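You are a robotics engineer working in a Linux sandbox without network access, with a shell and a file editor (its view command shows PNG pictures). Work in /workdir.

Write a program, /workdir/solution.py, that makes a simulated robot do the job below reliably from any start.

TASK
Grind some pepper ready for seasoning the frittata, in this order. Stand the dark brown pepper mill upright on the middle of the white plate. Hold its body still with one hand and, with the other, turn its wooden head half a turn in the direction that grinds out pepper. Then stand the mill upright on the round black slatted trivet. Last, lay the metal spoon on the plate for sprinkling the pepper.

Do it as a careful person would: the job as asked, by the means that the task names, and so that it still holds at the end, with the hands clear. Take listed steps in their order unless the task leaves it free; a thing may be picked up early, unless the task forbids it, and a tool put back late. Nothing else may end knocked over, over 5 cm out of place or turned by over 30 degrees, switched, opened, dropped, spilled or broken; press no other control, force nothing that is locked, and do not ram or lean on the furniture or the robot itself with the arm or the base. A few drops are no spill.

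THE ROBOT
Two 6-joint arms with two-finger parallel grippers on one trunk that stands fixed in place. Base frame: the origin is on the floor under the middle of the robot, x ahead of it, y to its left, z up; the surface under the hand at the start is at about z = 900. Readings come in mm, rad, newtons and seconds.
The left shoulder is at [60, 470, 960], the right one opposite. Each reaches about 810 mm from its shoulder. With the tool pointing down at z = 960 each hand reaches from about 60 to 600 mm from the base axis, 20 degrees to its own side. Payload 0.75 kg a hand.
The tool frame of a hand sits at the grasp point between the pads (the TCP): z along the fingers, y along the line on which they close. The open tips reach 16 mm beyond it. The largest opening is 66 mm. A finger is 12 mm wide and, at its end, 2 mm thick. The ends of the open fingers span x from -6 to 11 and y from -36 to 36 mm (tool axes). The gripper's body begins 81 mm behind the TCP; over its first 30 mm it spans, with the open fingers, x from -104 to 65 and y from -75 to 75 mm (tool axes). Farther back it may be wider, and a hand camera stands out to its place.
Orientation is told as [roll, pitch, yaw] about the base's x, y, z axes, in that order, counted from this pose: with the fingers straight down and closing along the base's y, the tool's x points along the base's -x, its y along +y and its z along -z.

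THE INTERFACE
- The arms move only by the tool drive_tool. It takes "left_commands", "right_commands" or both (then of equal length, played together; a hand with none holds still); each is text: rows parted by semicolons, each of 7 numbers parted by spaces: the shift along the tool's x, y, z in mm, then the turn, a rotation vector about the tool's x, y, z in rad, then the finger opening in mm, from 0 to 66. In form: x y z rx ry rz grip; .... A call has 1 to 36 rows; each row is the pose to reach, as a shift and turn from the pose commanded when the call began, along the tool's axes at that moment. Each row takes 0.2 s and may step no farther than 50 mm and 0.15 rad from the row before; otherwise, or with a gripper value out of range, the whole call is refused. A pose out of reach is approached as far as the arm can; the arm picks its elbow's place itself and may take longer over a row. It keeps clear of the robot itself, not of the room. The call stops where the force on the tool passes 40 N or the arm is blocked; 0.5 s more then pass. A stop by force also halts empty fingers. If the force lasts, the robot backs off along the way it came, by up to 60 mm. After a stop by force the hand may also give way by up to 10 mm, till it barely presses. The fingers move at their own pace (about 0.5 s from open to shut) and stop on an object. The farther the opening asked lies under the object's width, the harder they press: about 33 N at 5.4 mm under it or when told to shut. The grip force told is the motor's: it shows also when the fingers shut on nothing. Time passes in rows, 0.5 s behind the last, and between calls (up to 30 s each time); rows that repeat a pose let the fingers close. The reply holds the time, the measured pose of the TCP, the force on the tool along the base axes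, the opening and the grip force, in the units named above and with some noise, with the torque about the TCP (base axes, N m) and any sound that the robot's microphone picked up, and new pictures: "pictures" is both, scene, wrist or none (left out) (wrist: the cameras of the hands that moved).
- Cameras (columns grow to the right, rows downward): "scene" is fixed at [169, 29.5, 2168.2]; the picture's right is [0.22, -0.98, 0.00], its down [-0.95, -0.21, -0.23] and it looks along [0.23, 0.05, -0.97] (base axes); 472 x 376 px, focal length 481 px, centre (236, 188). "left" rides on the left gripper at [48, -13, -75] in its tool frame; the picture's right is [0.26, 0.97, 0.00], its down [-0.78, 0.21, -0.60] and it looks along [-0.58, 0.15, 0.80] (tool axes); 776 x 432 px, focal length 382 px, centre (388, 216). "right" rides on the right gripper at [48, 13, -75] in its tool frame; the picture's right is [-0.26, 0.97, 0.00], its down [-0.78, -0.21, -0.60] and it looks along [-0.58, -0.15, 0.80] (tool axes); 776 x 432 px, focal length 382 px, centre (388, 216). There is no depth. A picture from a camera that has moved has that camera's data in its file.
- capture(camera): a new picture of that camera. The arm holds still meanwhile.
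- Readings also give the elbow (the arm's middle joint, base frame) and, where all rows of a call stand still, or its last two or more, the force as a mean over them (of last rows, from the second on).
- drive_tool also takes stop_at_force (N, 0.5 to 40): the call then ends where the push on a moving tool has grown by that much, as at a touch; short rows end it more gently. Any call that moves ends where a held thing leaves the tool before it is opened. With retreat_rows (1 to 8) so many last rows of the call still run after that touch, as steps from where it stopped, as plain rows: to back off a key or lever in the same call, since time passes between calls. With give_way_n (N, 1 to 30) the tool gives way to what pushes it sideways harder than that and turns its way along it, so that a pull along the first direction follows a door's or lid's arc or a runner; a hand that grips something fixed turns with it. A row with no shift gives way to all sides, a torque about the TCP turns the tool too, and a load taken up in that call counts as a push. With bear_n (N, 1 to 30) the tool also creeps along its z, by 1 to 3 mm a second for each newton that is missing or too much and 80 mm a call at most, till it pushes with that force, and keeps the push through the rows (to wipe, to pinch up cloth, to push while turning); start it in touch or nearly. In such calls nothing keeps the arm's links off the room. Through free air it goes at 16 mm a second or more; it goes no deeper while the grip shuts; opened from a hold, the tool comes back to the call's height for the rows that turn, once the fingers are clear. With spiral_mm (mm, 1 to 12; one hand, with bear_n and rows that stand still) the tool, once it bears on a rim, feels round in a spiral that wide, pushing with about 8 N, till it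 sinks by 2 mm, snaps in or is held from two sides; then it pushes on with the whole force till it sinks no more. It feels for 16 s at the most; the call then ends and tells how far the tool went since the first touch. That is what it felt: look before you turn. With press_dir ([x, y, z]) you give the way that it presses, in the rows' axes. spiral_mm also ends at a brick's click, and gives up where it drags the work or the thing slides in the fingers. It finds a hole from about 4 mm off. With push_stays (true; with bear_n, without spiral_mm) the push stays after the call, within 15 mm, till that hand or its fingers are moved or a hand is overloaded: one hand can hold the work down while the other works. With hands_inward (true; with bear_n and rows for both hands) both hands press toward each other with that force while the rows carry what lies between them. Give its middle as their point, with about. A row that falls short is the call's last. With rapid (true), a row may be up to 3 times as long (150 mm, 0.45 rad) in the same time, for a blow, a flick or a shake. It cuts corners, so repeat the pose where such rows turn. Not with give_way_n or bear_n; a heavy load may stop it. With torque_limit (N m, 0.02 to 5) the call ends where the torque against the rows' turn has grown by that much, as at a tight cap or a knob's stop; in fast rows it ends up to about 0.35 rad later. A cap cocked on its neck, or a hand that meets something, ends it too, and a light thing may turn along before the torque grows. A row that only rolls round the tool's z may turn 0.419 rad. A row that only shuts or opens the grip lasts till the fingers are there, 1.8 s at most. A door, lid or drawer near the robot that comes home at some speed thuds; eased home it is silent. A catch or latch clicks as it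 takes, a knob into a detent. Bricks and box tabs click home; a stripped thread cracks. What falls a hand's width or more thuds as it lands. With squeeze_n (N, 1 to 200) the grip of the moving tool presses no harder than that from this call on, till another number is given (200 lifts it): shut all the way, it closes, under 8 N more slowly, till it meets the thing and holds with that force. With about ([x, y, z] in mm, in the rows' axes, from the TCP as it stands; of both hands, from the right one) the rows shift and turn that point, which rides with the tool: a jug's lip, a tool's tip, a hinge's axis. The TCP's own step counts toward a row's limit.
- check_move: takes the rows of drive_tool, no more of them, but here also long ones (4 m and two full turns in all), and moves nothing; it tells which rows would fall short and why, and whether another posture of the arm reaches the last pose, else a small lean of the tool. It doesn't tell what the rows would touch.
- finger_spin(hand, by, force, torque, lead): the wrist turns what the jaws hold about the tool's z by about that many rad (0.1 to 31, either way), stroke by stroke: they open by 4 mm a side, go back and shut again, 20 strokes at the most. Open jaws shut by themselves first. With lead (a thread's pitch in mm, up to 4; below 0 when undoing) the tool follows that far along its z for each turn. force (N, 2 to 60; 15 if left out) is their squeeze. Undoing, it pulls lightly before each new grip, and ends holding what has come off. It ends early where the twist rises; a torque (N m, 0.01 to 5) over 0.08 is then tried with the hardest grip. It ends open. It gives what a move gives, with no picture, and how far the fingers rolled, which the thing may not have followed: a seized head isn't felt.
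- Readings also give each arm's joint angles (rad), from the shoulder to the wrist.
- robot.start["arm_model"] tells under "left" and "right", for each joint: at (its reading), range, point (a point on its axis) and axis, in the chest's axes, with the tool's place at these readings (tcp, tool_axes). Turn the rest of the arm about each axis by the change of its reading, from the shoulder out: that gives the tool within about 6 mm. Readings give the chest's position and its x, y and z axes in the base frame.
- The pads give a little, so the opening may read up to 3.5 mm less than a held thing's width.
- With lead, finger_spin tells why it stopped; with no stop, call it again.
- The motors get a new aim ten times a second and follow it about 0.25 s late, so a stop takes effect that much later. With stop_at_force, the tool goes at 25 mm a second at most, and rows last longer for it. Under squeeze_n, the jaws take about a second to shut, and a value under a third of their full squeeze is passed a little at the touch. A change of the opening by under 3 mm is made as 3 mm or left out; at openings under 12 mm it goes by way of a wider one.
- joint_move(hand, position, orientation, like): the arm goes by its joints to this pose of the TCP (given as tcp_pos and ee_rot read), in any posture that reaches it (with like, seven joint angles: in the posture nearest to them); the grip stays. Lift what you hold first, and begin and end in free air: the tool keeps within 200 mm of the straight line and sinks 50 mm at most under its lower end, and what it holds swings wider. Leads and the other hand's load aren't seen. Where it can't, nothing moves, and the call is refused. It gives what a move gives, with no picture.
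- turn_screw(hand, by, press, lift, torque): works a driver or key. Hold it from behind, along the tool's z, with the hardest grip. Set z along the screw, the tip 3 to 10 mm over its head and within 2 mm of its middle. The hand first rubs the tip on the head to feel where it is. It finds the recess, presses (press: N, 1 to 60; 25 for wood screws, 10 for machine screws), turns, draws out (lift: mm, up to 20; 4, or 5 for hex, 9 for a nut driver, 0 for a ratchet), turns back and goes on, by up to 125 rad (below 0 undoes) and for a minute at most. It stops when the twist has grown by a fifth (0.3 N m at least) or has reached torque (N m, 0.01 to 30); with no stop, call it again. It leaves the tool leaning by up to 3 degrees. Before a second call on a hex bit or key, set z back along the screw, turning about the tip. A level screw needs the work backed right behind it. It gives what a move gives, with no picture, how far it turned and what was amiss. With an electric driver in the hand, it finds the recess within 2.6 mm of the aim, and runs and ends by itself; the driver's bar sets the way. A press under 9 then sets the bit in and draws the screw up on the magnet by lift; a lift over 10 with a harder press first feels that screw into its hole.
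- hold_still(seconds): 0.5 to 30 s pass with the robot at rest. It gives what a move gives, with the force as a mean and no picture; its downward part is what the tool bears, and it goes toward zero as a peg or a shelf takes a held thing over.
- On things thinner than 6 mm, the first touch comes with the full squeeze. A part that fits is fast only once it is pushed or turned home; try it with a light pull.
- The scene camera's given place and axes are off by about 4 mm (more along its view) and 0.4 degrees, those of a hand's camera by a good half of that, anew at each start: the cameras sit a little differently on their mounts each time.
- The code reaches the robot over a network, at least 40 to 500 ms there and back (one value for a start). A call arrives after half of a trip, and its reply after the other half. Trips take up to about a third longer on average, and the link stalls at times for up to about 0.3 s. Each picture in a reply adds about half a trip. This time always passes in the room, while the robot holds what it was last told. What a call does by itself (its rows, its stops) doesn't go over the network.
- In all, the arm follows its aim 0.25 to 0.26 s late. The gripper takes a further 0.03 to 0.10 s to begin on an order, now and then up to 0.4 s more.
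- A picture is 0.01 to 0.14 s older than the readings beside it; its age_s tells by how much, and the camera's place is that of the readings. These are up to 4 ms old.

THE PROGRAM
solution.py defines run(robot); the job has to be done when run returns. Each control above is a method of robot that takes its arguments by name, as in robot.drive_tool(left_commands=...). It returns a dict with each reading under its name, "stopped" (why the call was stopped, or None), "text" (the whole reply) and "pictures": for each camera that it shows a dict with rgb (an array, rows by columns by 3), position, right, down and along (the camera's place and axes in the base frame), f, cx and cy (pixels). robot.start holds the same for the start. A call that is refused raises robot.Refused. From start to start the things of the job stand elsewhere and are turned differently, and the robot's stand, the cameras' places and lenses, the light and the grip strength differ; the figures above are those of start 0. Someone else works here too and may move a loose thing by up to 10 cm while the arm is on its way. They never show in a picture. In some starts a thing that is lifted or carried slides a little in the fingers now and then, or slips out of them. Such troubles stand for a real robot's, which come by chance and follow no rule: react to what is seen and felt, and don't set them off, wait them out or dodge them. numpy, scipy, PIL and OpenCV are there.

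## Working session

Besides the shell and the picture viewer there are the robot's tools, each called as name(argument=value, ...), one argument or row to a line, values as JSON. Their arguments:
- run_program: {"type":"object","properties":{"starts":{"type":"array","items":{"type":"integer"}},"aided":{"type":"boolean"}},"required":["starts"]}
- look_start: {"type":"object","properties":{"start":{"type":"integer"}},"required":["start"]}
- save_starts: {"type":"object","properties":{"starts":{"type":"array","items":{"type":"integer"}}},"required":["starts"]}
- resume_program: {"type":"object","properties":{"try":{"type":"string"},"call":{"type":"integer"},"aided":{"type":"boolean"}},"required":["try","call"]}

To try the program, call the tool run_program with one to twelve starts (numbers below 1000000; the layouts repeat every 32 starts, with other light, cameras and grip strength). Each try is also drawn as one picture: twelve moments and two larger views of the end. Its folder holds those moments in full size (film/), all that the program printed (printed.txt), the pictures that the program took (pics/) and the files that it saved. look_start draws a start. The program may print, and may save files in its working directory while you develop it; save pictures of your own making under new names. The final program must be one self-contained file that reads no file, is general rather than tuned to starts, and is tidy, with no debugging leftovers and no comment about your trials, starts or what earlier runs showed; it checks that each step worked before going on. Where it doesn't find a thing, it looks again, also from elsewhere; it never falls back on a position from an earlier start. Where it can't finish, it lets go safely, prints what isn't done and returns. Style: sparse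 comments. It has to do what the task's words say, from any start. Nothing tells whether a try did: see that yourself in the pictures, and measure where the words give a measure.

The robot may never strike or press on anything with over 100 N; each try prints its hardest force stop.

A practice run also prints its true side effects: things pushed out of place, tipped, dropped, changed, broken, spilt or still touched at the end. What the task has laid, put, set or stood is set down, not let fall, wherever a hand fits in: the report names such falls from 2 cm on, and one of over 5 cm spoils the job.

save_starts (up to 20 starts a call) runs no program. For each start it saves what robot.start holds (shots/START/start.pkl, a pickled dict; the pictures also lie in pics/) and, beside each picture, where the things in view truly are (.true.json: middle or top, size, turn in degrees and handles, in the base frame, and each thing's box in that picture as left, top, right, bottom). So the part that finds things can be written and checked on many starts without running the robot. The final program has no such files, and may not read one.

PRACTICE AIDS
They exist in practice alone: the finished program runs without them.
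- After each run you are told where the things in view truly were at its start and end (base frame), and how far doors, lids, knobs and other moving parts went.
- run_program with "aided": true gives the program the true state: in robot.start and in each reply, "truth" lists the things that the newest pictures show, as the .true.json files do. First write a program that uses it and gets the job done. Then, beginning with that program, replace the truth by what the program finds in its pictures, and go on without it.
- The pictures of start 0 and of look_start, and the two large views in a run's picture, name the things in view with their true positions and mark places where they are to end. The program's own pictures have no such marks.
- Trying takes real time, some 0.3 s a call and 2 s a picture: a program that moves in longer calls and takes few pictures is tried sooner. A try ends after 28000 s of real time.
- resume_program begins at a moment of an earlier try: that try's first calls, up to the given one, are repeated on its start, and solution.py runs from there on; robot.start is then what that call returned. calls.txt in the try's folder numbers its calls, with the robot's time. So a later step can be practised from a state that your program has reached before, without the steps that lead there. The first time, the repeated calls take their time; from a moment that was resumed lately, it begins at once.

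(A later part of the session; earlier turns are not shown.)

```bash
cd /workdir && cat src/c_pictures.py src/d_flat.py
```

```text
# ---------------------------------------------------------------- pictures

def camera_axes(picture):
    return np.array([picture["right"], picture["down"], picture["along"]])


def project(picture, points):
    c = (points - picture["position"]) @ camera_axes(picture).T
    return c[..., :2] / np.maximum(c[..., 2:], 1.0) * picture["f"] + [picture["cx"] - 0.5, picture["cy"] - 0.5]


def sample(image, pixels):
    flat = pixels.reshape(-1, pixels.shape[-2], 2).astype(np.float32)
    out = cv2.remap(image, flat[..., 0], flat[..., 1], cv2.INTER_LINEAR, borderMode=cv2.BORDER_REPLICATE)
    return out.reshape(pixels.shape[:-1] + image.shape[2:])


def in_view(picture, pixels, margin=2):
    rows, columns = picture["rgb"].shape[:2]
    return ((pixels > margin) & (pixels < [columns - 1 - margin, rows - 1 - margin])).all(-1)


def log_colour(picture, blur):
    return np.log(cv2.GaussianBlur(picture["rgb"].astype(np.float32), (0, 0), blur) + 12)


def peak(a, b, c):
    """Offset of a parabola's top from the middle one of three samples."""
    return np.clip((a - c) / np.minimum(2 * (a - 2 * b + c), -1e-9), -1, 1)


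def ramp(value, low, high):
    return np.clip((value - low) / (high - low), 0, 1)


def edges_along(colour, pixels, direction, width):
    """Offsets along lines through the pixels, and how much of a sharp edge crosses there."""
    offsets = np.arange(-int(2 * width) - 4, int(2 * width) + 5) / 2
    lines = pixels[:, None] + offsets[:, None] * direction[:, None]
    beside = (direction[:, ::-1] * [1, -1])[:, None]
    profile = sum(sample(colour, lines + k * beside) for k in (-1.5, 0, 1.5)) / 3
    slope = profile[:, 2:] - profile[:, :-2]
    light = slope.mean(-1, keepdims=True)
    change = np.linalg.norm(2.5 * slope - 1.5 * light, axis=-1)
    top = (change[:, 1:-1] >= change[:, :-2]) & (change[:, 1:-1] > change[:, 2:])
    return offsets[2:-2], top * ramp(change[:, 1:-1], 0.03, 0.2)


def agree(jacobian, offsets, strength, prior, strayed, random):
    """The change of pose that puts most lines on an edge, and the share of lines that agree."""
    count, rows = len(strength), np.arange(len(strength))
    blur = 0.7 + 0.05 * offsets[-1]
    support = ndimage.gaussian_filter1d(strength, 2 * blur, axis=1, mode="constant") * 5 * blur
    support = np.pad(np.minimum(support, 1), ((0, 0), (1, 1)))
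    odds = np.cumsum(strength ** 2 + 1e-6, axis=1)
    chosen = random.integers(count, size=(1000, 7))
    drawn = (odds[chosen] < random.random((1000, 7, 1)) * odds[chosen, -1:]).sum(-1)
    a, b = jacobian[chosen].transpose(0, 2, 1), offsets[drawn][..., None]
    trials = np.linalg.solve(a @ jacobian[chosen] + np.diag(prior), a @ b - (prior * strayed)[:, None])[..., 0]
    trials = np.r_[trials, np.zeros((1, len(prior)))]
    index = np.clip(np.round(2 * (trials @ jacobian.T - offsets[0])).astype(int) + 1, 0, len(offsets) + 1)
    x = trials[(support[rows, index].mean(1) - 0.01 * (trials + strayed) ** 2 @ prior).argmax()]
    for _ in range(8):
        pull = strength * np.exp(-0.5 * ((offsets - (jacobian @ x)[:, None]) / (1.3 * blur)) ** 2)
        weight, miss = pull.max(1), offsets[pull.argmax(1)]
        x = np.linalg.solve(jacobian.T @ (jacobian * weight[:, None]) + np.diag(5 * prior),
                            jacobian.T @ (weight * miss) - 5 * prior * strayed)
    return x, weight.mean()


def fit_outline(picture, outline, likeness, guess, middle, slack, sway):
    """Shift and turn an outline onto the picture's edges; gives its middle, its turn and a score."""
    colour = log_colour(picture, 0.7)
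    zoom = picture["f"] / np.linalg.norm(guess - picture["position"])
    prior = 1 / np.r_[slack * np.ones(3) + 0.01, sway * np.ones(3) + 1e-4] ** 2
    random = np.random.default_rng(0)
    R = np.eye(3)
    for width in np.array([1, 0.6, 0.3, 0.1, 0.1]) * min(3 * np.max(slack), 18) * zoom + 3:
        points, normals = outline(middle, R)
        pixels = project(picture, points)
        shown = in_view(picture, pixels, 3)
        if shown.sum() < 20:
            return middle, R, 0.0
        points, normals, pixels = points[shown], normals[shown], pixels[shown]
        direction = unit(normals @ camera_axes(picture)[:2].T)
        gain = ((project(picture, points + normals) - pixels) * direction).sum(1)
        offsets, strength = edges_along(colour, pixels, direction, width)
        strength *= 1 - 0.6 * sample(likeness, pixels[:, None] + (offsets[:, None] + 3) * direction[:, None])
        jacobian = np.c_[normals, np.cross(points - middle, normals)] * gain[:, None]
        x, score = agree(jacobian, offsets, strength, prior, np.r_[middle - guess, rotvec(R)], random)
        middle, R = middle + x[:3], turn(x[3:]) @ R
    return middle, R, score


# ---------------------------------------------------------------- flat things

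Seen = namedtuple("Seen", "place yaw score")


class TopView:
    """A picture redrawn as seen from straight above, on a level plane."""

    def __init__(self, picture, height, near=None, radius=0.0, step=2.5):
        low, high = WORKTOP if near is None else (near[:2] - radius, near[:2] + radius)
        x, y = np.meshgrid(*(np.arange(a - 150, b + 150, step) for a, b in zip(low, high)), indexing="ij")
        self.step = step
        self.points = np.stack([x, y, np.full_like(x, height)], -1)
        self.allowed = (x >= low[0]) & (x <= high[0]) & (y >= low[1]) & (y <= high[1])
        pixels = project(picture, self.points)
        self.shown = in_view(picture, pixels, 0)
        self.colour = sample(log_colour(picture, 0.4), pixels)

    def blur(self, image, mm):
        return cv2.GaussianBlur(image, (0, 0), mm / self.step)

    def match(self, feature, template, reach, yaws):
        """Best place and yaw of a template that is given as a function of (along, across)."""
        n = int(reach / self.step)
        x, y = np.mgrid[-n:n + 1, -n:n + 1] * self.step
        feature = (feature * self.shown).astype(np.float32)
        best = Seen(None, 0.0, -np.inf)
        for yaw in yaws:
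            kernel = template(x * np.cos(yaw) + y * np.sin(yaw), y * np.cos(yaw) - x * np.sin(yaw))
            score = cv2.filter2D(feature, -1, kernel.astype(np.float32), borderType=cv2.BORDER_CONSTANT)
            at = np.unravel_index(np.where(self.allowed, score, -9).argmax(), score.shape)
            if score[at] > best.score:
                i, j = at
                shift = [peak(*score[i - 1:i + 2, j]), peak(*score[i, j - 1:j + 2]), 0]
                best = Seen(self.points[at] + self.step * np.array(shift), yaw, float(score[at]))
        return best


def share(mask):
    return mask / mask.sum()


def see_plate(picture, near=None, radius=0.0):
    view = TopView(picture, PLATE_RIM, near, radius)
    light = view.colour.mean(-1)
    edge = np.clip((view.blur(light, 2) - view.blur(light, 8)) / 0.15, -1, 1)

    def rim(u, v):
        r = np.hypot(u, v) - 134
        kernel = -r * np.exp(-0.5 * (r / 4) ** 2)
        return kernel / abs(kernel).sum()

    return view.match(edge, rim, 146, [0.0])


def see_trivet(picture, near=None, radius=0.0):
    view = TopView(picture, TRIVET_TOP, near, radius)
    blue = 1.5 * view.colour[..., 2] - 0.5 * view.colour[..., 0]
    bars = np.clip((view.blur(blue, 1.5) - view.blur(blue, 7)) / 0.08, -1, 1)

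    def slats(u, v):
        r = np.hypot(u, v)
        kernel = np.where(r < 76, np.cos(2 * np.pi * v / 20.4), 1.5 * np.cos(2 * np.pi * (r - 86) / 20) * (r < 96))
        return kernel / abs(kernel).sum()

    return view.match(bars, slats, 98, rad(np.arange(0, 180, 5)))


SPOON_MIDDLE = 10.0

# Along the spoon from its middle toward its bowl: half its width, and its height as it lies.
SPOON_SHAPE = np.array([
    (-94.5, 0, 2.5), (-93.5, 3, 2.5), (-90, 5.3, 2.2), (-78, 5.9, 1.7), (-55, 5.5, 3), (-26, 4.6, 8), (-3, 3.8, 12),
    (15, 3.1, 15.5), (24, 3, 16.3), (32, 3.8, 14.5), (35, 7.5, 13.5), (40, 12.5, 13), (48, 17.2, 12.8), (55, 19.2, 12.6),
    (62, 19.5, 12.5), (72, 18, 12.4), (81, 15, 12.2), (89, 10.5, 12), (93.5, 5, 12), (94.5, 0, 12)])


def spoon_shape(u, v, grow):
    inside = (abs(u) < 94.5 + grow) & (abs(v) < np.interp(u, *SPOON_SHAPE.T[:2]) + grow)
    bowl = np.hypot((u - 63) / (31 + grow), v / (19.5 + grow)) < 1
    return bowl, inside & ~bowl


def see_spoon(picture, height, near=None, radius=0.0, yaws=rad(np.arange(0, 360, 4)), step=2.5):
    """The spoon's middle, with the yaw from its handle toward its bowl."""
    view = TopView(picture, height, near, radius, step)
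    ground = cv2.medianBlur((view.colour * 45).astype(np.uint8), int(30 / step) * 2 + 1) / np.float32(45)
    odd = view.blur(view.colour - view.blur(ground, 3), 1.2)
    odd = np.dstack([odd.mean(-1), odd[..., 0] - odd[..., 1]])
    front = view.allowed & view.shown & (view.points[..., 0] < view.points[view.allowed, 0].mean() + 30)
    grain = np.maximum(1.5 * np.median(abs(odd[front]), axis=0), [0.03, 0.012])
    unlike = np.clip((np.linalg.norm(odd / grain, axis=-1) - 1.8) / 3, 0, 1)
    if near is None:
        tint = ground - np.median(ground[front], axis=0)
        unlike[(abs(tint[..., 0] - tint[..., 2]) > 0.2) | (abs(tint.mean(-1)) > 0.7)] = 1

    def spoon(u, v):
        bowl, handle = spoon_shape(u, v, 0.7)
        inner, outer = (np.logical_or(*spoon_shape(u, v, grow)) for grow in (5, 15))
        flank = outer & ~inner
        return (share(bowl) + share(handle)) / 2 - 0.8 * (share(flank & (u > 25)) + share(flank & (u <= 25)))

    return view.match(unlike, spoon, 112, yaws)


def fit_spoon(picture, spoon, slack, sway):
    """Fit the spoon's outline in space, which also tells how far down it lies."""
    ring = np.r_[SPOON_SHAPE, SPOON_SHAPE[-2::-1] * [1, -1, 1]] - [0, 0, SPOON_MIDDLE]
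    length = np.r_[0, np.cumsum(np.linalg.norm(np.diff(ring, axis=0), axis=1) * np.where(ring[1:, 0] > 30, 2, 1))]
    ring = np.stack([np.interp(np.linspace(0, length[-1], 220), length, c) for c in ring.T], 1)
    ring = ring @ turn([0, 0, spoon.yaw]).T

    def outline(middle, R):
        points = middle + ring @ R.T
        return points, unit(np.cross(np.gradient(points, axis=0), points - picture["position"]))

    colour = log_colour(picture, 1.2)
    around = sample(colour, project(picture, spoon.place + ring + 25 * outline(spoon.place, np.eye(3))[1])[None])[0]
    odd = colour - np.median(around, axis=0)
    shiny = ramp(np.hypot(odd.mean(-1) / 0.5, (odd[..., 0] - odd[..., 1]) / 0.15), 0.7, 1.4).astype(np.float32)
    middle, R, score = fit_outline(picture, outline, shiny, spoon.place, spoon.place, slack, sway)
    along = R @ heading(spoon.yaw)
    return Seen(middle, np.arctan2(along[1], along[0]), float(score))
```

```bash
cd /workdir && cat src/e_mill.py src/f_job.py
```

```text
# ---------------------------------------------------------------- the mill

Mill = namedtuple("Mill", "foot axis score")

# Height over the foot and radius.
MILL_SHAPE = np.array([
    (0, 0), (0, 27), (2, 28.4), (17, 28.5), (19.5, 27.7), (21.5, 28), (27.5, 27), (29.5, 26), (38.5, 23.7), (50.5, 21.7),
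    (63.5, 20.1), (80.5, 19.7), (97.5, 21.1), (109.5, 23.4), (118.5, 25.8), (121.5, 26), (124.5, 24), (126, 22.8),
    (127, 23.2), (129.5, 21.8), (132.5, 19.8), (136, 19.3), (141.5, 23), (148.5, 25.8), (156.5, 26.8), (163.5, 25.6),
    (169.5, 22), (174, 17), (176.5, 12), (177.8, 5), (180, 5), (180.5, 7), (183.5, 7.9), (187.5, 6.5), (190, 3.5),
    (190, 0)])


def mill_surface(shape):
    """Rings of the mill's surface: height, radius and the slope of the normal."""
    length = np.r_[0, np.cumsum(np.linalg.norm(np.diff(shape, axis=0), axis=1))]
    s = np.arange(0, length[-1], 0.02)
    h, r = (ndimage.gaussian_filter1d(np.interp(s, length, c), 50, mode="nearest") for c in shape.T)
    slope = np.arctan2(-np.gradient(r), np.gradient(h))
    tick = np.floor(s / 1.0 + np.r_[0, np.cumsum(abs(np.diff(slope)))] / rad(2))
    keep = np.flatnonzero(np.diff(tick))
    return h[keep], r[keep], slope[keep]


MILL_RINGS = mill_surface(MILL_SHAPE)


def mill_outline(picture, foot, axis, count):
    """Points of the mill's outline as the camera sees it, their normals and heights on the mill."""
    h, r, slope = MILL_RINGS
    eye = picture["position"] - foot
    eye_h = eye @ axis
    eye_r = np.linalg.norm(eye - eye_h * axis)
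    toward = (eye - eye_h * axis) / eye_r
    cos = (r - np.tan(slope) * (eye_h - h)) / eye_r
    ok = abs(cos) < 1
    h, r, slope, cos = h[ok], r[ok], slope[ok], cos[ok]
    sin = np.sqrt(1 - cos ** 2)
    levels = np.arange(0.5, 190, 1.5)
    t = (levels - eye_h) / (h - eye_h + 1e-6)[:, None]
    miss = np.hypot(eye_r + t * (r * cos - eye_r)[:, None], t * (r * sin)[:, None])
    ok = ((miss > np.interp(levels, *MILL_RINGS[:2]) - 0.15) | (t < 0)).all(1)
    h, r, slope, cos, sin = (np.tile(v[ok], 2)[:, None] for v in (h, r, slope, cos, sin))
    sin[len(sin) // 2:] *= -1
    outward = cos * toward + sin * np.cross(axis, toward)
    points = foot + h * axis + r * outward
    pixels = project(picture, points)
    spacing = 3 * np.linalg.norm(np.ptp(pixels, axis=0)) / count + 1e-6
    keep = np.unique(np.round(pixels / spacing), axis=0, return_index=True)[1]
    return points[keep], (np.cos(slope) * outward + np.sin(slope) * axis)[keep], h[keep, 0]


def brownness(colour):
    red, yellow = colour[..., 0] - colour[..., 1], colour[..., 1] - colour[..., 2]
    return ramp(red, 0.24, 0.36) * ramp(red, 0.74, 0.62) * ramp(yellow - 0.5 * red, -0.06, 0.04)


def shift_to_brown(picture, brown, foot, axis, reach):
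    """Move a guess across the view to where it is brown inside and not outside."""
    points, _, heights = mill_outline(picture, foot, axis, 80)
    centres = foot + heights[:, None] * axis
    axes = camera_axes(picture)
    span = np.linspace(-reach, reach, 41)
    shifts = np.stack(np.meshgrid(span, span), -1).reshape(-1, 2) @ axes[:2]
    score = -0.1 * (shifts ** 2).sum(1) / reach ** 2
    for out, weight in ((0.2, 0.5), (0.7, 0.5), (1.3, -0.7)):
        pixels = project(picture, centres + out * (points - centres) + shifts[:, None])
        score += weight * ((sample(brown, pixels) - 0.35) * in_view(picture, pixels)).mean(1)
    return foot + shifts[score.argmax()]


def see_mill(picture, foot, axis=UP, slack=10.0, sway=rad(3)):
    """Fit the mill's outline near a guess that is good to about slack and sway."""
    brown = brownness(log_colour(picture, 1.2))
    start = shift_to_brown(picture, brown, foot, axis, 3 * np.max(slack)) if np.max(slack) > 5 else foot

    def outline(middle, R):
        return mill_outline(picture, middle - 100 * R @ axis, R @ axis, 200)[:2]

    middle, R, score = fit_outline(picture, outline, brown, foot + 100 * axis, start + 100 * axis, slack, sway)
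    foot, axis = middle - 100 * R @ axis, R @ axis
    points, _, heights = mill_outline(picture, foot, axis, 80)
    inner = project(picture, (points + 2 * (foot + heights[:, None] * axis)) / 3)[None]
    shown = in_view(picture, inner)
    return Mill(foot, axis, float(score * np.sqrt((sample(brown, inner) * shown).sum() / max(shown.sum(), 1))))


def spot_mill(picture, support):
    """Seek the mill anywhere, standing or lying; support tells the height of the surface at a place."""
    view = TopView(picture, COUNTER + 100, step=4)
    brown = brownness(view.blur(view.colour, 2)) * view.shown
    blobs = view.blur(brown, 14)
    eye, best = picture["position"], Mill(None, UP, 0.0)
    for _ in range(3):
        at = np.unravel_index(blobs.argmax(), blobs.shape)
        if blobs[at] < 0.3:
            break
        near = np.linalg.norm(view.points - view.points[at], axis=-1) < 110
        spots = view.points[near & (blobs > 0.5 * blobs[at])]
        blobs[near] = 0
        ray = spots.mean(0) - eye
        middle = eye + ray * (COUNTER + 110 - eye[2]) / ray[2]
        foot = np.r_[middle[:2], support(middle)]
        fits = [see_mill(picture, foot, UP, np.array([12, 12, 5]), rad(0.5))]
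        middle = eye + ray * (support(middle) + 28 - eye[2]) / ray[2]
        along = np.linalg.svd(spots - spots.mean(0), full_matrices=False)[2][0]
        fits += [see_mill(picture, middle - 90 * axis, axis, np.array([12, 12, 8]), rad([5, 5, 8]))
                 for axis in (along, -along)]
        best = max(best, *fits, key=lambda fit: fit.score)
    return best


# ---------------------------------------------------------------- handling the mill

WAIST, HEAD = 80.0, 153.0


def level_gap(a, b):
    return np.linalg.norm((a - b)[:2])


def upright(mill):
    return mill.axis[2] > np.cos(rad(15))


def waist_grasp(lean):
    """The mill in the tool's axes when it is held at its waist with this lean."""
    axis = -np.array([np.sin(lean), 0, np.cos(lean)])
    return Mill(-WAIST * axis, axis, 1.0)


def side_pose(arm, grasp, mill):
    """The tool pose, in the arm's own plane, at which a mill held like grasp comes to be at mill."""
    p = mill.foot + WAIST * mill.axis
    for _ in range(3):
        yaw = arm.bearing(p)
        ahead, aside, up = turn([0, 0, -yaw]) @ mill.axis
        x, y, z = grasp.axis
        swing = np.arcsin(np.clip(aside / np.hypot(x, y), -1, 1))
        lean = np.arctan2(np.hypot(x, y) * np.cos(swing), -z) - np.arctan2(ahead, up)
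        R = aim(yaw, lean, wrap(np.pi - swing - np.arctan2(y, x)))
        p = mill.foot - R @ grasp.foot
    return p, R


def head_pose(arm, mill, lean, twist, back=0.0):
    """The tool pose on the mill's head, turned clockwise about the mill's axis by twist."""
    p = mill.foot + HEAD * mill.axis
    R = turn(-twist * mill.axis) @ turn(np.cross(UP, mill.axis)) @ aim(arm.bearing(p), lean)
    return p - back * R[:, 2], R


def sight_mill(arm, guess, slack, sway):
    """The mill as the hand's camera places it, which is what the fingers have to go by."""
    picture = arm.look()
    for factor in (1, 2, 0.5):
        mill = see_mill(picture, guess.foot, guess.axis, slack * factor, sway * np.sqrt(factor))
        if mill.score > 0.48:
            return mill
    raise Failed("the mill is not where it was")


def survey_mill(arm, foot, lean):
    """Look at the whole mill from a little way off."""
    yaw = arm.bearing(foot)
    lean = min(lean, arm.steepest(foot - 150 * heading(yaw)))
    drop = rad(54) - lean
    arm.move(foot + 120 * UP - 150 * (np.cos(drop) * heading(yaw) - np.sin(drop) * UP), aim(yaw, lean))
    mill = sight_mill(arm, Mill(foot, UP, 0.0), 14, rad(3.5))
    if not upright(mill):
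        raise Failed("the mill is not standing")
    return mill


def close_in(arm, mill, pose_at, leeway):
    """Go to a pose that depends on the mill, and correct it by sight."""
    for _ in range(3):
        arm.move(*pose_at(mill), step=12)
        mill = sight_mill(arm, mill, 4, rad(1.5))
        p, R = pose_at(mill)
        miss = abs((p - arm.p) @ R) / leeway
        if miss.max() < 1 and np.linalg.norm(rotvec(R.T @ arm.R)) < rad(3):
            break
    if miss.max() > 2.5:
        raise Failed("the hand could not be lined up with the mill")
    return mill


def grasp_waist(arm, foot, lean):
    """Take the standing mill from the side; gives the mill as it stood."""
    mill = survey_mill(arm, foot, rad(55))

    def pose_at(mill, back=0.0):
        p, R = side_pose(arm, waist_grasp(lean), mill)
        p = p - back * R[:, 2]
        excess = max(0.0, lean - arm.steepest(p)) if back else 0.0
        return p, turn(excess * R[:, 1]) @ R

    mill = close_in(arm, mill, lambda mill: pose_at(mill, 55), [8, 4, 10])
    mill = close_in(arm, mill, pose_at, [4, 2.5, 4])
    arm.grip(0)
    arm.relax()
    if not 30 < arm.width < 48:
        raise Failed("the fingers did not close on the mill's waist")
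    return mill


def feel_grasp(arm, grasp):
    """How the mill sits in the hand now."""
    if arm.width < 20:
        raise Failed("the mill slipped out of the hand")
    mill = sight_mill(arm, Mill(arm.p + arm.R @ grasp.foot, arm.R @ grasp.axis, 0.0), 5, rad(4))
    return Mill((mill.foot - arm.p) @ arm.R, mill.axis @ arm.R, mill.score)


# ---------------------------------------------------------------- the job

class Job:
    def __init__(self, robot):
        self.robot = robot
        self.arms = self.left, self.right = Arm(robot, "left"), Arm(robot, "right")
        self.places = {}
        self.turned = 0.0

    def scene(self):
        return self.robot.capture(camera="scene")["pictures"]["scene"]

    def nearer_first(self, p):
        return sorted(self.arms, key=lambda arm: arm.distance(p))

    def pictures(self, first=None):
        yield first or self.scene()
        for arm in self.arms:
            arm.park()
        yield self.scene()

    def find(self, name, picture=None):
        see, least = {"plate": (see_plate, 0.35), "trivet": (see_trivet, 0.35),
                      "mill": (lambda picture: spot_mill(picture, lambda p: self.support(picture, p)), 0.4),
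                      "spoon": (lambda picture: see_spoon(picture, COUNTER + 8), 0.35)}[name]
        for picture in self.pictures(picture):
            found = see(picture)
            if found.score > least:
                self.places[name] = found[0]
                return found
        raise Failed(f"the {name} was not found")

    def support(self, picture, p):
        """Height of what a thing at p rests on."""
        for name, radius, height in (("plate", 130, PLATE_WELL), ("trivet", 85, TRIVET_TOP)):
            if name in self.places and level_gap(p, self.places[name]) < radius:
                return height
        ring = np.array([[np.r_[p[:2], BOARD_TOP] + 55 * heading(a) for a in np.arange(0, 6.28, 0.1)]])
        colour = sample(log_colour(picture, 1), project(picture, ring))[0]
        wood = (colour[:, 1] - colour[:, 2] > 0.25) & (colour[:, 0] - colour[:, 1] < 0.34)
        return BOARD_TOP if wood.mean() > 0.2 else COUNTER

    def stand_mill(self, name):
        """Stand the mill on the middle of the plate or the trivet, unless it is there."""
        for _ in range(4):
            picture = self.scene()
            goal = self.find(name, picture).place
            mill = self.find("mill", picture)
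            if upright(mill) and level_gap(mill.foot, goal) < {"plate": 14, "trivet": 25}[name]:
                return
            arm = min(self.arms, key=lambda arm: max(arm.distance(mill.foot), arm.distance(goal)))
            for other in self.arms:
                if other is not arm:
                    other.park()
            self.carry_mill(arm, mill, name)
        raise Failed(f"the mill would not stand on the {name}")

    def carry_mill(self, arm, mill, name):
        see, height = {"plate": (see_plate, PLATE_WELL), "trivet": (see_trivet, TRIVET_TOP)}[name]
        goal = self.places[name]
        lean = rad(62)
        while lean < rad(76) and max(arm.stretch(p + WAIST * UP, aim(arm.bearing(p), lean))
                                     for p in (mill.foot + 30 * UP, goal + 40 * UP)) > 0.95:
            lean += rad(2)
        stood = grasp_waist(arm, mill.foot, lean)
        grasp = feel_grasp(arm, waist_grasp(lean))

        # The arm's own errors turn with it about its shoulder.
        def go(foot, **options):
            swing = turn([0, 0, arm.bearing(foot) - arm.bearing(mill.foot)])
            there = Mill(foot + swing @ (stood.foot - mill.foot), swing @ stood.axis, 0.0)
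            arm.move(*side_pose(arm, grasp, there), **options)

        high = max(mill.foot[2] + 30, PLATE_RIM + 32)
        arm.move(arm.p + 14 * UP, arm.R, step=5)
        go(np.r_[mill.foot[:2] + 30 * unit(goal - mill.foot)[:2], high], step=10)
        foot = np.r_[goal[:2], high]
        for _ in range(4):
            go(foot, step=18)
            grasp = feel_grasp(arm, grasp)
            picture = self.scene()
            seen = see(picture, goal, 130)
            if seen.score > 0.2:
                goal = self.places[name] = seen.place
            hanging = see_mill(picture, foot, UP, np.array([12, 12, 0]), rad(2))
            miss = goal - (hanging.foot if hanging.score > 0.35 else foot)
            foot[:2] += miss[:2]
            if np.linalg.norm(miss[:2]) < 15:
                break
        go(np.r_[foot[:2], height + 14], step=8)
        if not arm.lower(45):
            raise Failed(f"the mill did not come to rest on the {name}")
        arm.grip(OPEN)
        arm.withdraw()
        survey_mill(arm, np.r_[goal[:2], height], rad(40))

    def grind(self):
        self.stand_mill("plate")
        foot = self.places["mill"]
        turner, holder = self.nearer_first(foot)
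        survey = survey_mill(turner, foot, rad(20))
        grasp_waist(holder, foot, rad(78))
        mill = sight_mill(turner, survey, 5, rad(2))
        swing = rad(46)
        lean = 0.0
        while lean < rad(45) and max(turner.stretch(*head_pose(turner, mill, lean, twist, back))
                                     for twist in (-swing, swing) for back in (0, 50)) > 0.975:
            lean += rad(1)
        mill = close_in(turner, mill, lambda mill: head_pose(turner, mill, lean, -swing, 50), [4, 3, 10])
        for _ in range(5):
            left = HALF_TURN - self.turned
            if left < rad(6):
                break
            stroke = left / np.ceil(left / (2.1 * swing))
            mill = close_in(turner, mill, lambda mill: head_pose(turner, mill, lean, -stroke / 2), [2.5, 2, 3])
            turner.grip(0)
            turner.relax()
            if not 44 < turner.width < 57:
                raise Failed("the fingers did not close on the mill's head")
            p, R = turner.p, turner.R
            head = mill.foot + HEAD * mill.axis
            head = head + R[:, 1] * ((p - head) @ R[:, 1])
            swings = [turn(-angle * mill.axis) for angle in np.linspace(0, stroke, 16)[1:]]
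            turner.follow([(head + S @ (p - head), S @ R) for S in swings], learn=False)
            self.turned -= rotvec(turner.R @ R.T) @ mill.axis
            turner.relax()
            turner.grip(OPEN)
            if HALF_TURN - self.turned > rad(6):
                turner.follow([head_pose(turner, mill, lean, twist) for twist in np.linspace(stroke, 0, 10) - stroke / 2])
        turner.withdraw()
        turner.park()
        holder.grip(OPEN)
        holder.withdraw()
        if HALF_TURN - self.turned > rad(6):
            raise Failed("the head did not go round")

    def lay_spoon(self):
        arm = self.right
        self.left.park()
        picture = self.scene()
        plate = self.find("plate", picture).place
        spoon = self.find("spoon", picture)
        lean = rad(12)
        while lean < rad(42) and arm.stretch(plate + 25 * UP, aim(arm.bearing(plate), lean)) > 0.96:
            lean += rad(1)
        flip = np.pi * (np.cos(spoon.yaw - arm.bearing(spoon.place)) < 0)
        seen = spoon
        for back, above, reach in ((70, 110, 45), (15, 50, 15)):
            yaw = seen.yaw + flip
            arm.move(seen.place - back * heading(yaw) + above * UP, aim(yaw, lean))
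            seen = see_spoon(arm.look(), COUNTER + 8, seen.place, reach, seen.yaw + rad(np.arange(-12, 13, 1.5)), 1.25)
        yaw = seen.yaw + flip
        handle = seen.place - 12 * heading(seen.yaw)
        arm.opening = 32.0
        arm.move(np.r_[handle[:2], COUNTER + 32], aim(yaw, lean), step=10)
        arm.look()
        if not arm.lower(45):
            raise Failed("the fingers did not reach the spoon")
        arm.look()
        arm.grip(0)
        arm.look()
        rested = arm.p[2]
        arm.move(arm.p + 50 * UP, arm.R, step=10)
        yaw = arm.bearing(plate)
        over = np.r_[(plate - 12 * heading(yaw + flip))[:2], rested + 50]
        arm.move(over, aim(yaw, lean), step=18)
        arm.look()
        arm.move(over - 25 * UP, aim(yaw, lean), step=10)
        arm.lower(45)
        arm.grip(35)
        arm.withdraw()
        arm.look()
        arm.opening = OPEN
        arm.park()
        self.scene()


def run(robot):
    job = Job(robot)
    job.grind()
    job.stand_mill("trivet")
    job.lay_spoon()
```

```bash
cd /workdir && cat dev/hook.py dev/lib.py dev/x_spoon.py dev/t_scene.py dev/t_mill.py dev/t_spoon.py; ls runs
```

```text
# ---- dev hooks
import pickle,traceback,builtins
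np.set_printoptions(precision=1,suppress=True,linewidth=200)
LOG=[]; TXT=[]
def say(*a): TXT.append(f'[{len(LOG)}] '+' '.join(str(x) for x in a))
class Spy:
    def __init__(s,r): s._r=r; s.start=r.start; s.Refused=r.Refused; s.last={a:b for a,b in r.start.items() if a not in('pictures','truth')}; s.old=''
    def __getattr__(s,n):
        f=getattr(s._r,n)
        def g(**k):
            try: r=f(**k)
            except s._r.Refused as e: say('REFUSED',n,e); raise
            if 'clock' in r: s.last={a:b for a,b in r.items() if a not in('pictures','truth')}
            tr=[t for t in r.get('truth',[]) if any(x in t['name'] for x in('pepper','plate','spoon','trivet'))] if r.get('pictures') else []
            LOG.append(dict(call=n,k=k,tag='',state=s.last,truth=tr,pictures={c:dict({a:b for a,b in p.items() if a!='rgb'},jpg=cv2.imencode('.png',p['rgb'])[1]) for c,p in (r.get('pictures') or {}).items()}))
            if r.get('stopped'): say('STOPPED',n,r['stopped'])
            for key in r:
                if 'reach' in key or 'sound' in key or 'heard' in key: say('NOTE',key,r[key])
            for t in tr:
                key=t['name']+('c' if 'centre' in t else '')
                v=str((t.get('centre'),t.get('tilt'),t.get('yaw'),t.get('now')))
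                if 'centre' in t and OLD.get(key)!=v: OLD[key]=v; say('   TRUE',t['name'],t.get('centre'),*[f'{a} {t[a]}' for a in('tilt','yaw','now') if a in t])
            return r
        return g
OLD={}
def _wrap(name,fmt,owner=None):
    f=getattr(owner,name) if owner else globals()[name]
    def g(*a,**k):
        r=f(*a,**k); t=fmt(r,*a,**k)
        if t: say(name,t)
        return r
    setattr(owner,name,g) if owner else globals().__setitem__(name,g)
_wrap('see_mill',lambda r,p,foot,axis=UP,slack=10,sway=0,*a,**k: f"{'scene' if p['rgb'].shape[1]<500 else 'wrist'} {r.score:.2f} foot {r.foot} d {r.foot-foot} axis {np.degrees(r.axis[:2])}" if r.score>.3 or p['rgb'].shape[1]>500 else '')
for n in('see_plate','see_trivet','see_spoon'): _wrap(n,lambda r,*a,**k:f'{r.score:.2f} {r.place} {np.degrees(r.yaw):.0f}')
_wrap('move',lambda r,s,p,R,*a,**k:f'{s.name} {p} err {s.p-p} {np.degrees(rotvec(s.R@R.T))} lean {np.degrees(np.arccos(-R[2,2])):.0f} st {s.stretch(p,R):.2f} w {s.width} F {s.force.round()}',Arm)
_wrap('lower',lambda r,s,*a,**k:f'{s.name} {r} {s.p} F {s.force.round()} z '+str([l['state'][s.name+'_tcp_pos'][2] for l in LOG[-10:]]),Arm)
_wrap('grip',lambda r,s,*a,**k:f'{s.name} {a} w {s.width} {s.p}',Arm)
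_wrap('feel_grasp',lambda r,*a:f'waist {r.foot+WAIST*r.axis} lean {np.degrees(np.arctan2(-r.axis[0],-r.axis[2])):.1f} side {np.degrees(r.axis[1]):.1f}')
_wrap('grind',lambda r,s:f'turned {np.degrees(s.turned):.1f}',Job)
_init=Failed.__init__
def _fi(s,*a): _init(s,*a); say('FAILED',*a)
Failed.__init__=_fi
_run=run
def run(robot):
    robot=Spy(robot)
    try: _run(robot)
    except Exception: say(traceback.format_exc()); print(traceback.format_exc()[-600:])
    finally:
        open('trace.txt','w').write('\n'.join(TXT)+'\n')
        pickle.dump(dict(start={a:b for a,b in robot.start.items() if a!='pictures'},log=LOG),open('log.pkl','wb'))
import sys,glob,time; sys.path.insert(0,'/workdir/dev')
from scn import *
from data import *
exec(''.join(open(f).read() for f in sorted(glob.glob('/workdir/src/*.py'))))
np.set_printoptions(precision=1,suppress=True,linewidth=220)
def draw(p,m,col=(0,255,0),im=None):
    im=p['rgb'][...,::-1].copy() if im is None else im
    for q in project(p,mill_outline(p,m.foot,m.axis,200)[0]): cv2.circle(im,tuple(np.round(q).astype(int).tolist()),1,col,-1)
    return im
def tile(ims,cols,name,scale=1):
    ims=[cv2.resize(np.ascontiguousarray(i),None,fx=scale,fy=scale,interpolation=cv2.INTER_AREA) for i in ims]
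    h,w=max(i.shape[0] for i in ims),max(i.shape[1] for i in ims)
    ims=[np.pad(i,((0,h-i.shape[0]),(0,w-i.shape[1]),(0,0))) for i in ims]
    while len(ims)%cols: ims.append(ims[0]*0)
    cv2.imwrite(f'/workdir/view/{name}.png',np.vstack([np.hstack(ims[i:i+cols]) for i in range(0,len(ims),cols)]))
def draw_spoon(p,s,col=(0,255,0),im=None):
    im=p['rgb'][...,::-1].copy() if im is None else im
    ring=(np.r_[SPOON_SHAPE, SPOON_SHAPE[-2::-1] * [1, -1, 1]] - [0, 0, SPOON_MIDDLE])@turn([0,0,s.yaw]).T+s.place
    cv2.polylines(im,[np.round(project(p,ring)).astype(np.int32)],False,col,1)
    return im
def _run(robot):
    A=Arm(robot,'right'); s=[t for t in robot.start['truth'] if t['name']=='spoon'][0]
    c=np.array(s['centre']); y=rad(s['yaw']); side=y+np.pi/2
    if np.cos(side)<0: side+=np.pi
    for yaw,lean,back,up in [(side,0,40,150),(side,-15,0,120),(side,20,80,70),(side,40,90,40),(side,52,100,45),(y,0,70,130),(y,15,80,90),(y,35,110,70),(y,35,50,40),(y+np.pi,0,70,130),(y+np.pi,15,80,90),(y+np.pi,35,110,70),(y+np.pi,35,50,40)]:
        if abs(wrap(yaw-side))>1 and getattr(A,'ly',0)!=yaw: A.move(c+150*UP,aim(side,0))
        A.ly=yaw
        A.move(c-back*heading(yaw)+up*UP,aim(yaw,rad(lean))); A.look()
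exec(open('/workdir/dev/lib.py').read())
import os
for s in sorted(int(x) for x in os.listdir('shots')):
    p=scene(s); T=p['T']
    a=see_plate(p); b=see_trivet(p); c=see_spoon(p,908); t0=time.time(); m=spot_mill(p,lambda q:932); t=time.time()-t0
    e=lambda x,n:(x-T[n]['centre'])[:2] if n in T else np.zeros(2)*np.nan
    o=e(a.place,'dinner plate')
    E=[e(b.place,'trivet')-o,e(c.place,'spoon')-o,e(m.foot,'pepper mill')-o]
    if s>31 and (min(a.score,b.score)<.68 or c.score<.55) or m.score<0.6 or m.axis[2]<.9 or np.nanmax(np.abs(E))>7 or np.isnan(E).any():
        print(s,'%.2f %.2f %.2f %.2f'%(a.score,b.score,c.score,m.score),o,*E,m.axis,round(np.degrees(wrap(c.yaw-rad(T['spoon']['yaw'])))),p['position'].round(),'%.2f'%t)
exec(open('/workdir/dev/lib.py').read())
def draw(p,m,col=(0,255,0),im=None):
    im=p['rgb'][...,::-1].copy() if im is None else im
    for q in project(p,mill_outline(p,m.foot,m.axis,200)[0]): cv2.circle(im,tuple(np.round(q).astype(int).tolist()),1,col,-1)
    return im
rs=np.random.default_rng(1)
for r in ['007_start1','008_start3','008_start4','008_start10','008_start19']:
    ims=[]
    for p in pics(r):
        t0=time.time(); m=see_mill(p,p['foot']*1.,UP,15,rad(3)); t=time.time()-t0
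        e=[]
        for k in range(3):
            m2=see_mill(p,p['foot']+rs.normal(size=3)*10,UP,15,rad(3)); e.append(np.linalg.norm(m2.foot+100*m2.axis-m.foot-100*m.axis))
        print(r[4:],p['cam'][0],p['i'],'%.2f'%m.score,'d %3.0f'%np.linalg.norm(p['position']-m.foot-100*UP),m.foot+100*m.axis-p['foot']-100*UP,np.degrees(m.axis[:2]),np.array(e),'%.2f'%t)
        ims.append(cv2.resize(draw(p,m)[::-1,::-1],None,fx=.5,fy=.5,interpolation=cv2.INTER_AREA))
    while len(ims)%5: ims.append(ims[0]*0)
    cv2.imwrite(f'view/m_{r}.png',np.vstack([np.hstack(ims[i:i+5]) for i in range(0,len(ims),5)]))
exec(open('/workdir/dev/lib.py').read())
rs=np.random.default_rng(0); ims=[]
P=pics('012_start1')[5:]+[p for p in pics('011_start9') if p['cam']=='right'][-5:-2]+[p for p in pics('011_start3') if p['cam']=='right'][-7:-4]
for p in P:
    T=p['T']['spoon']; c=np.array(T['centre'])+[0,0,1]; y=rad(T['yaw'])
    s=see_spoon(p,910,c,45,y+rad(np.arange(-12,13,2)),1.5)
    f=fit_spoon(p,s,10,rad(3))
    e=[fit_spoon(p,Seen(f.place+rs.normal(size=3)*4,f.yaw+rs.normal()*.03,0),5,rad(2)).place-f.place for k in range(4)]
    print(p['run'],p['i'],'%.2f %.2f'%(s.score,f.score),s.place-c,f.place-c,'%.1f'%np.degrees(wrap(f.yaw-y)),np.linalg.norm(e,axis=1))
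    ims.append(draw_spoon(p,f)[::-1,::-1][100:,170:600])
tile(ims,5,'a',.9)
003_start0
004_start0
005_start0
005_start1
006_start0
007_start1
008_start10
008_start19
008_start3
008_start4
011_start0
011_start3
011_start9
012_start1
```

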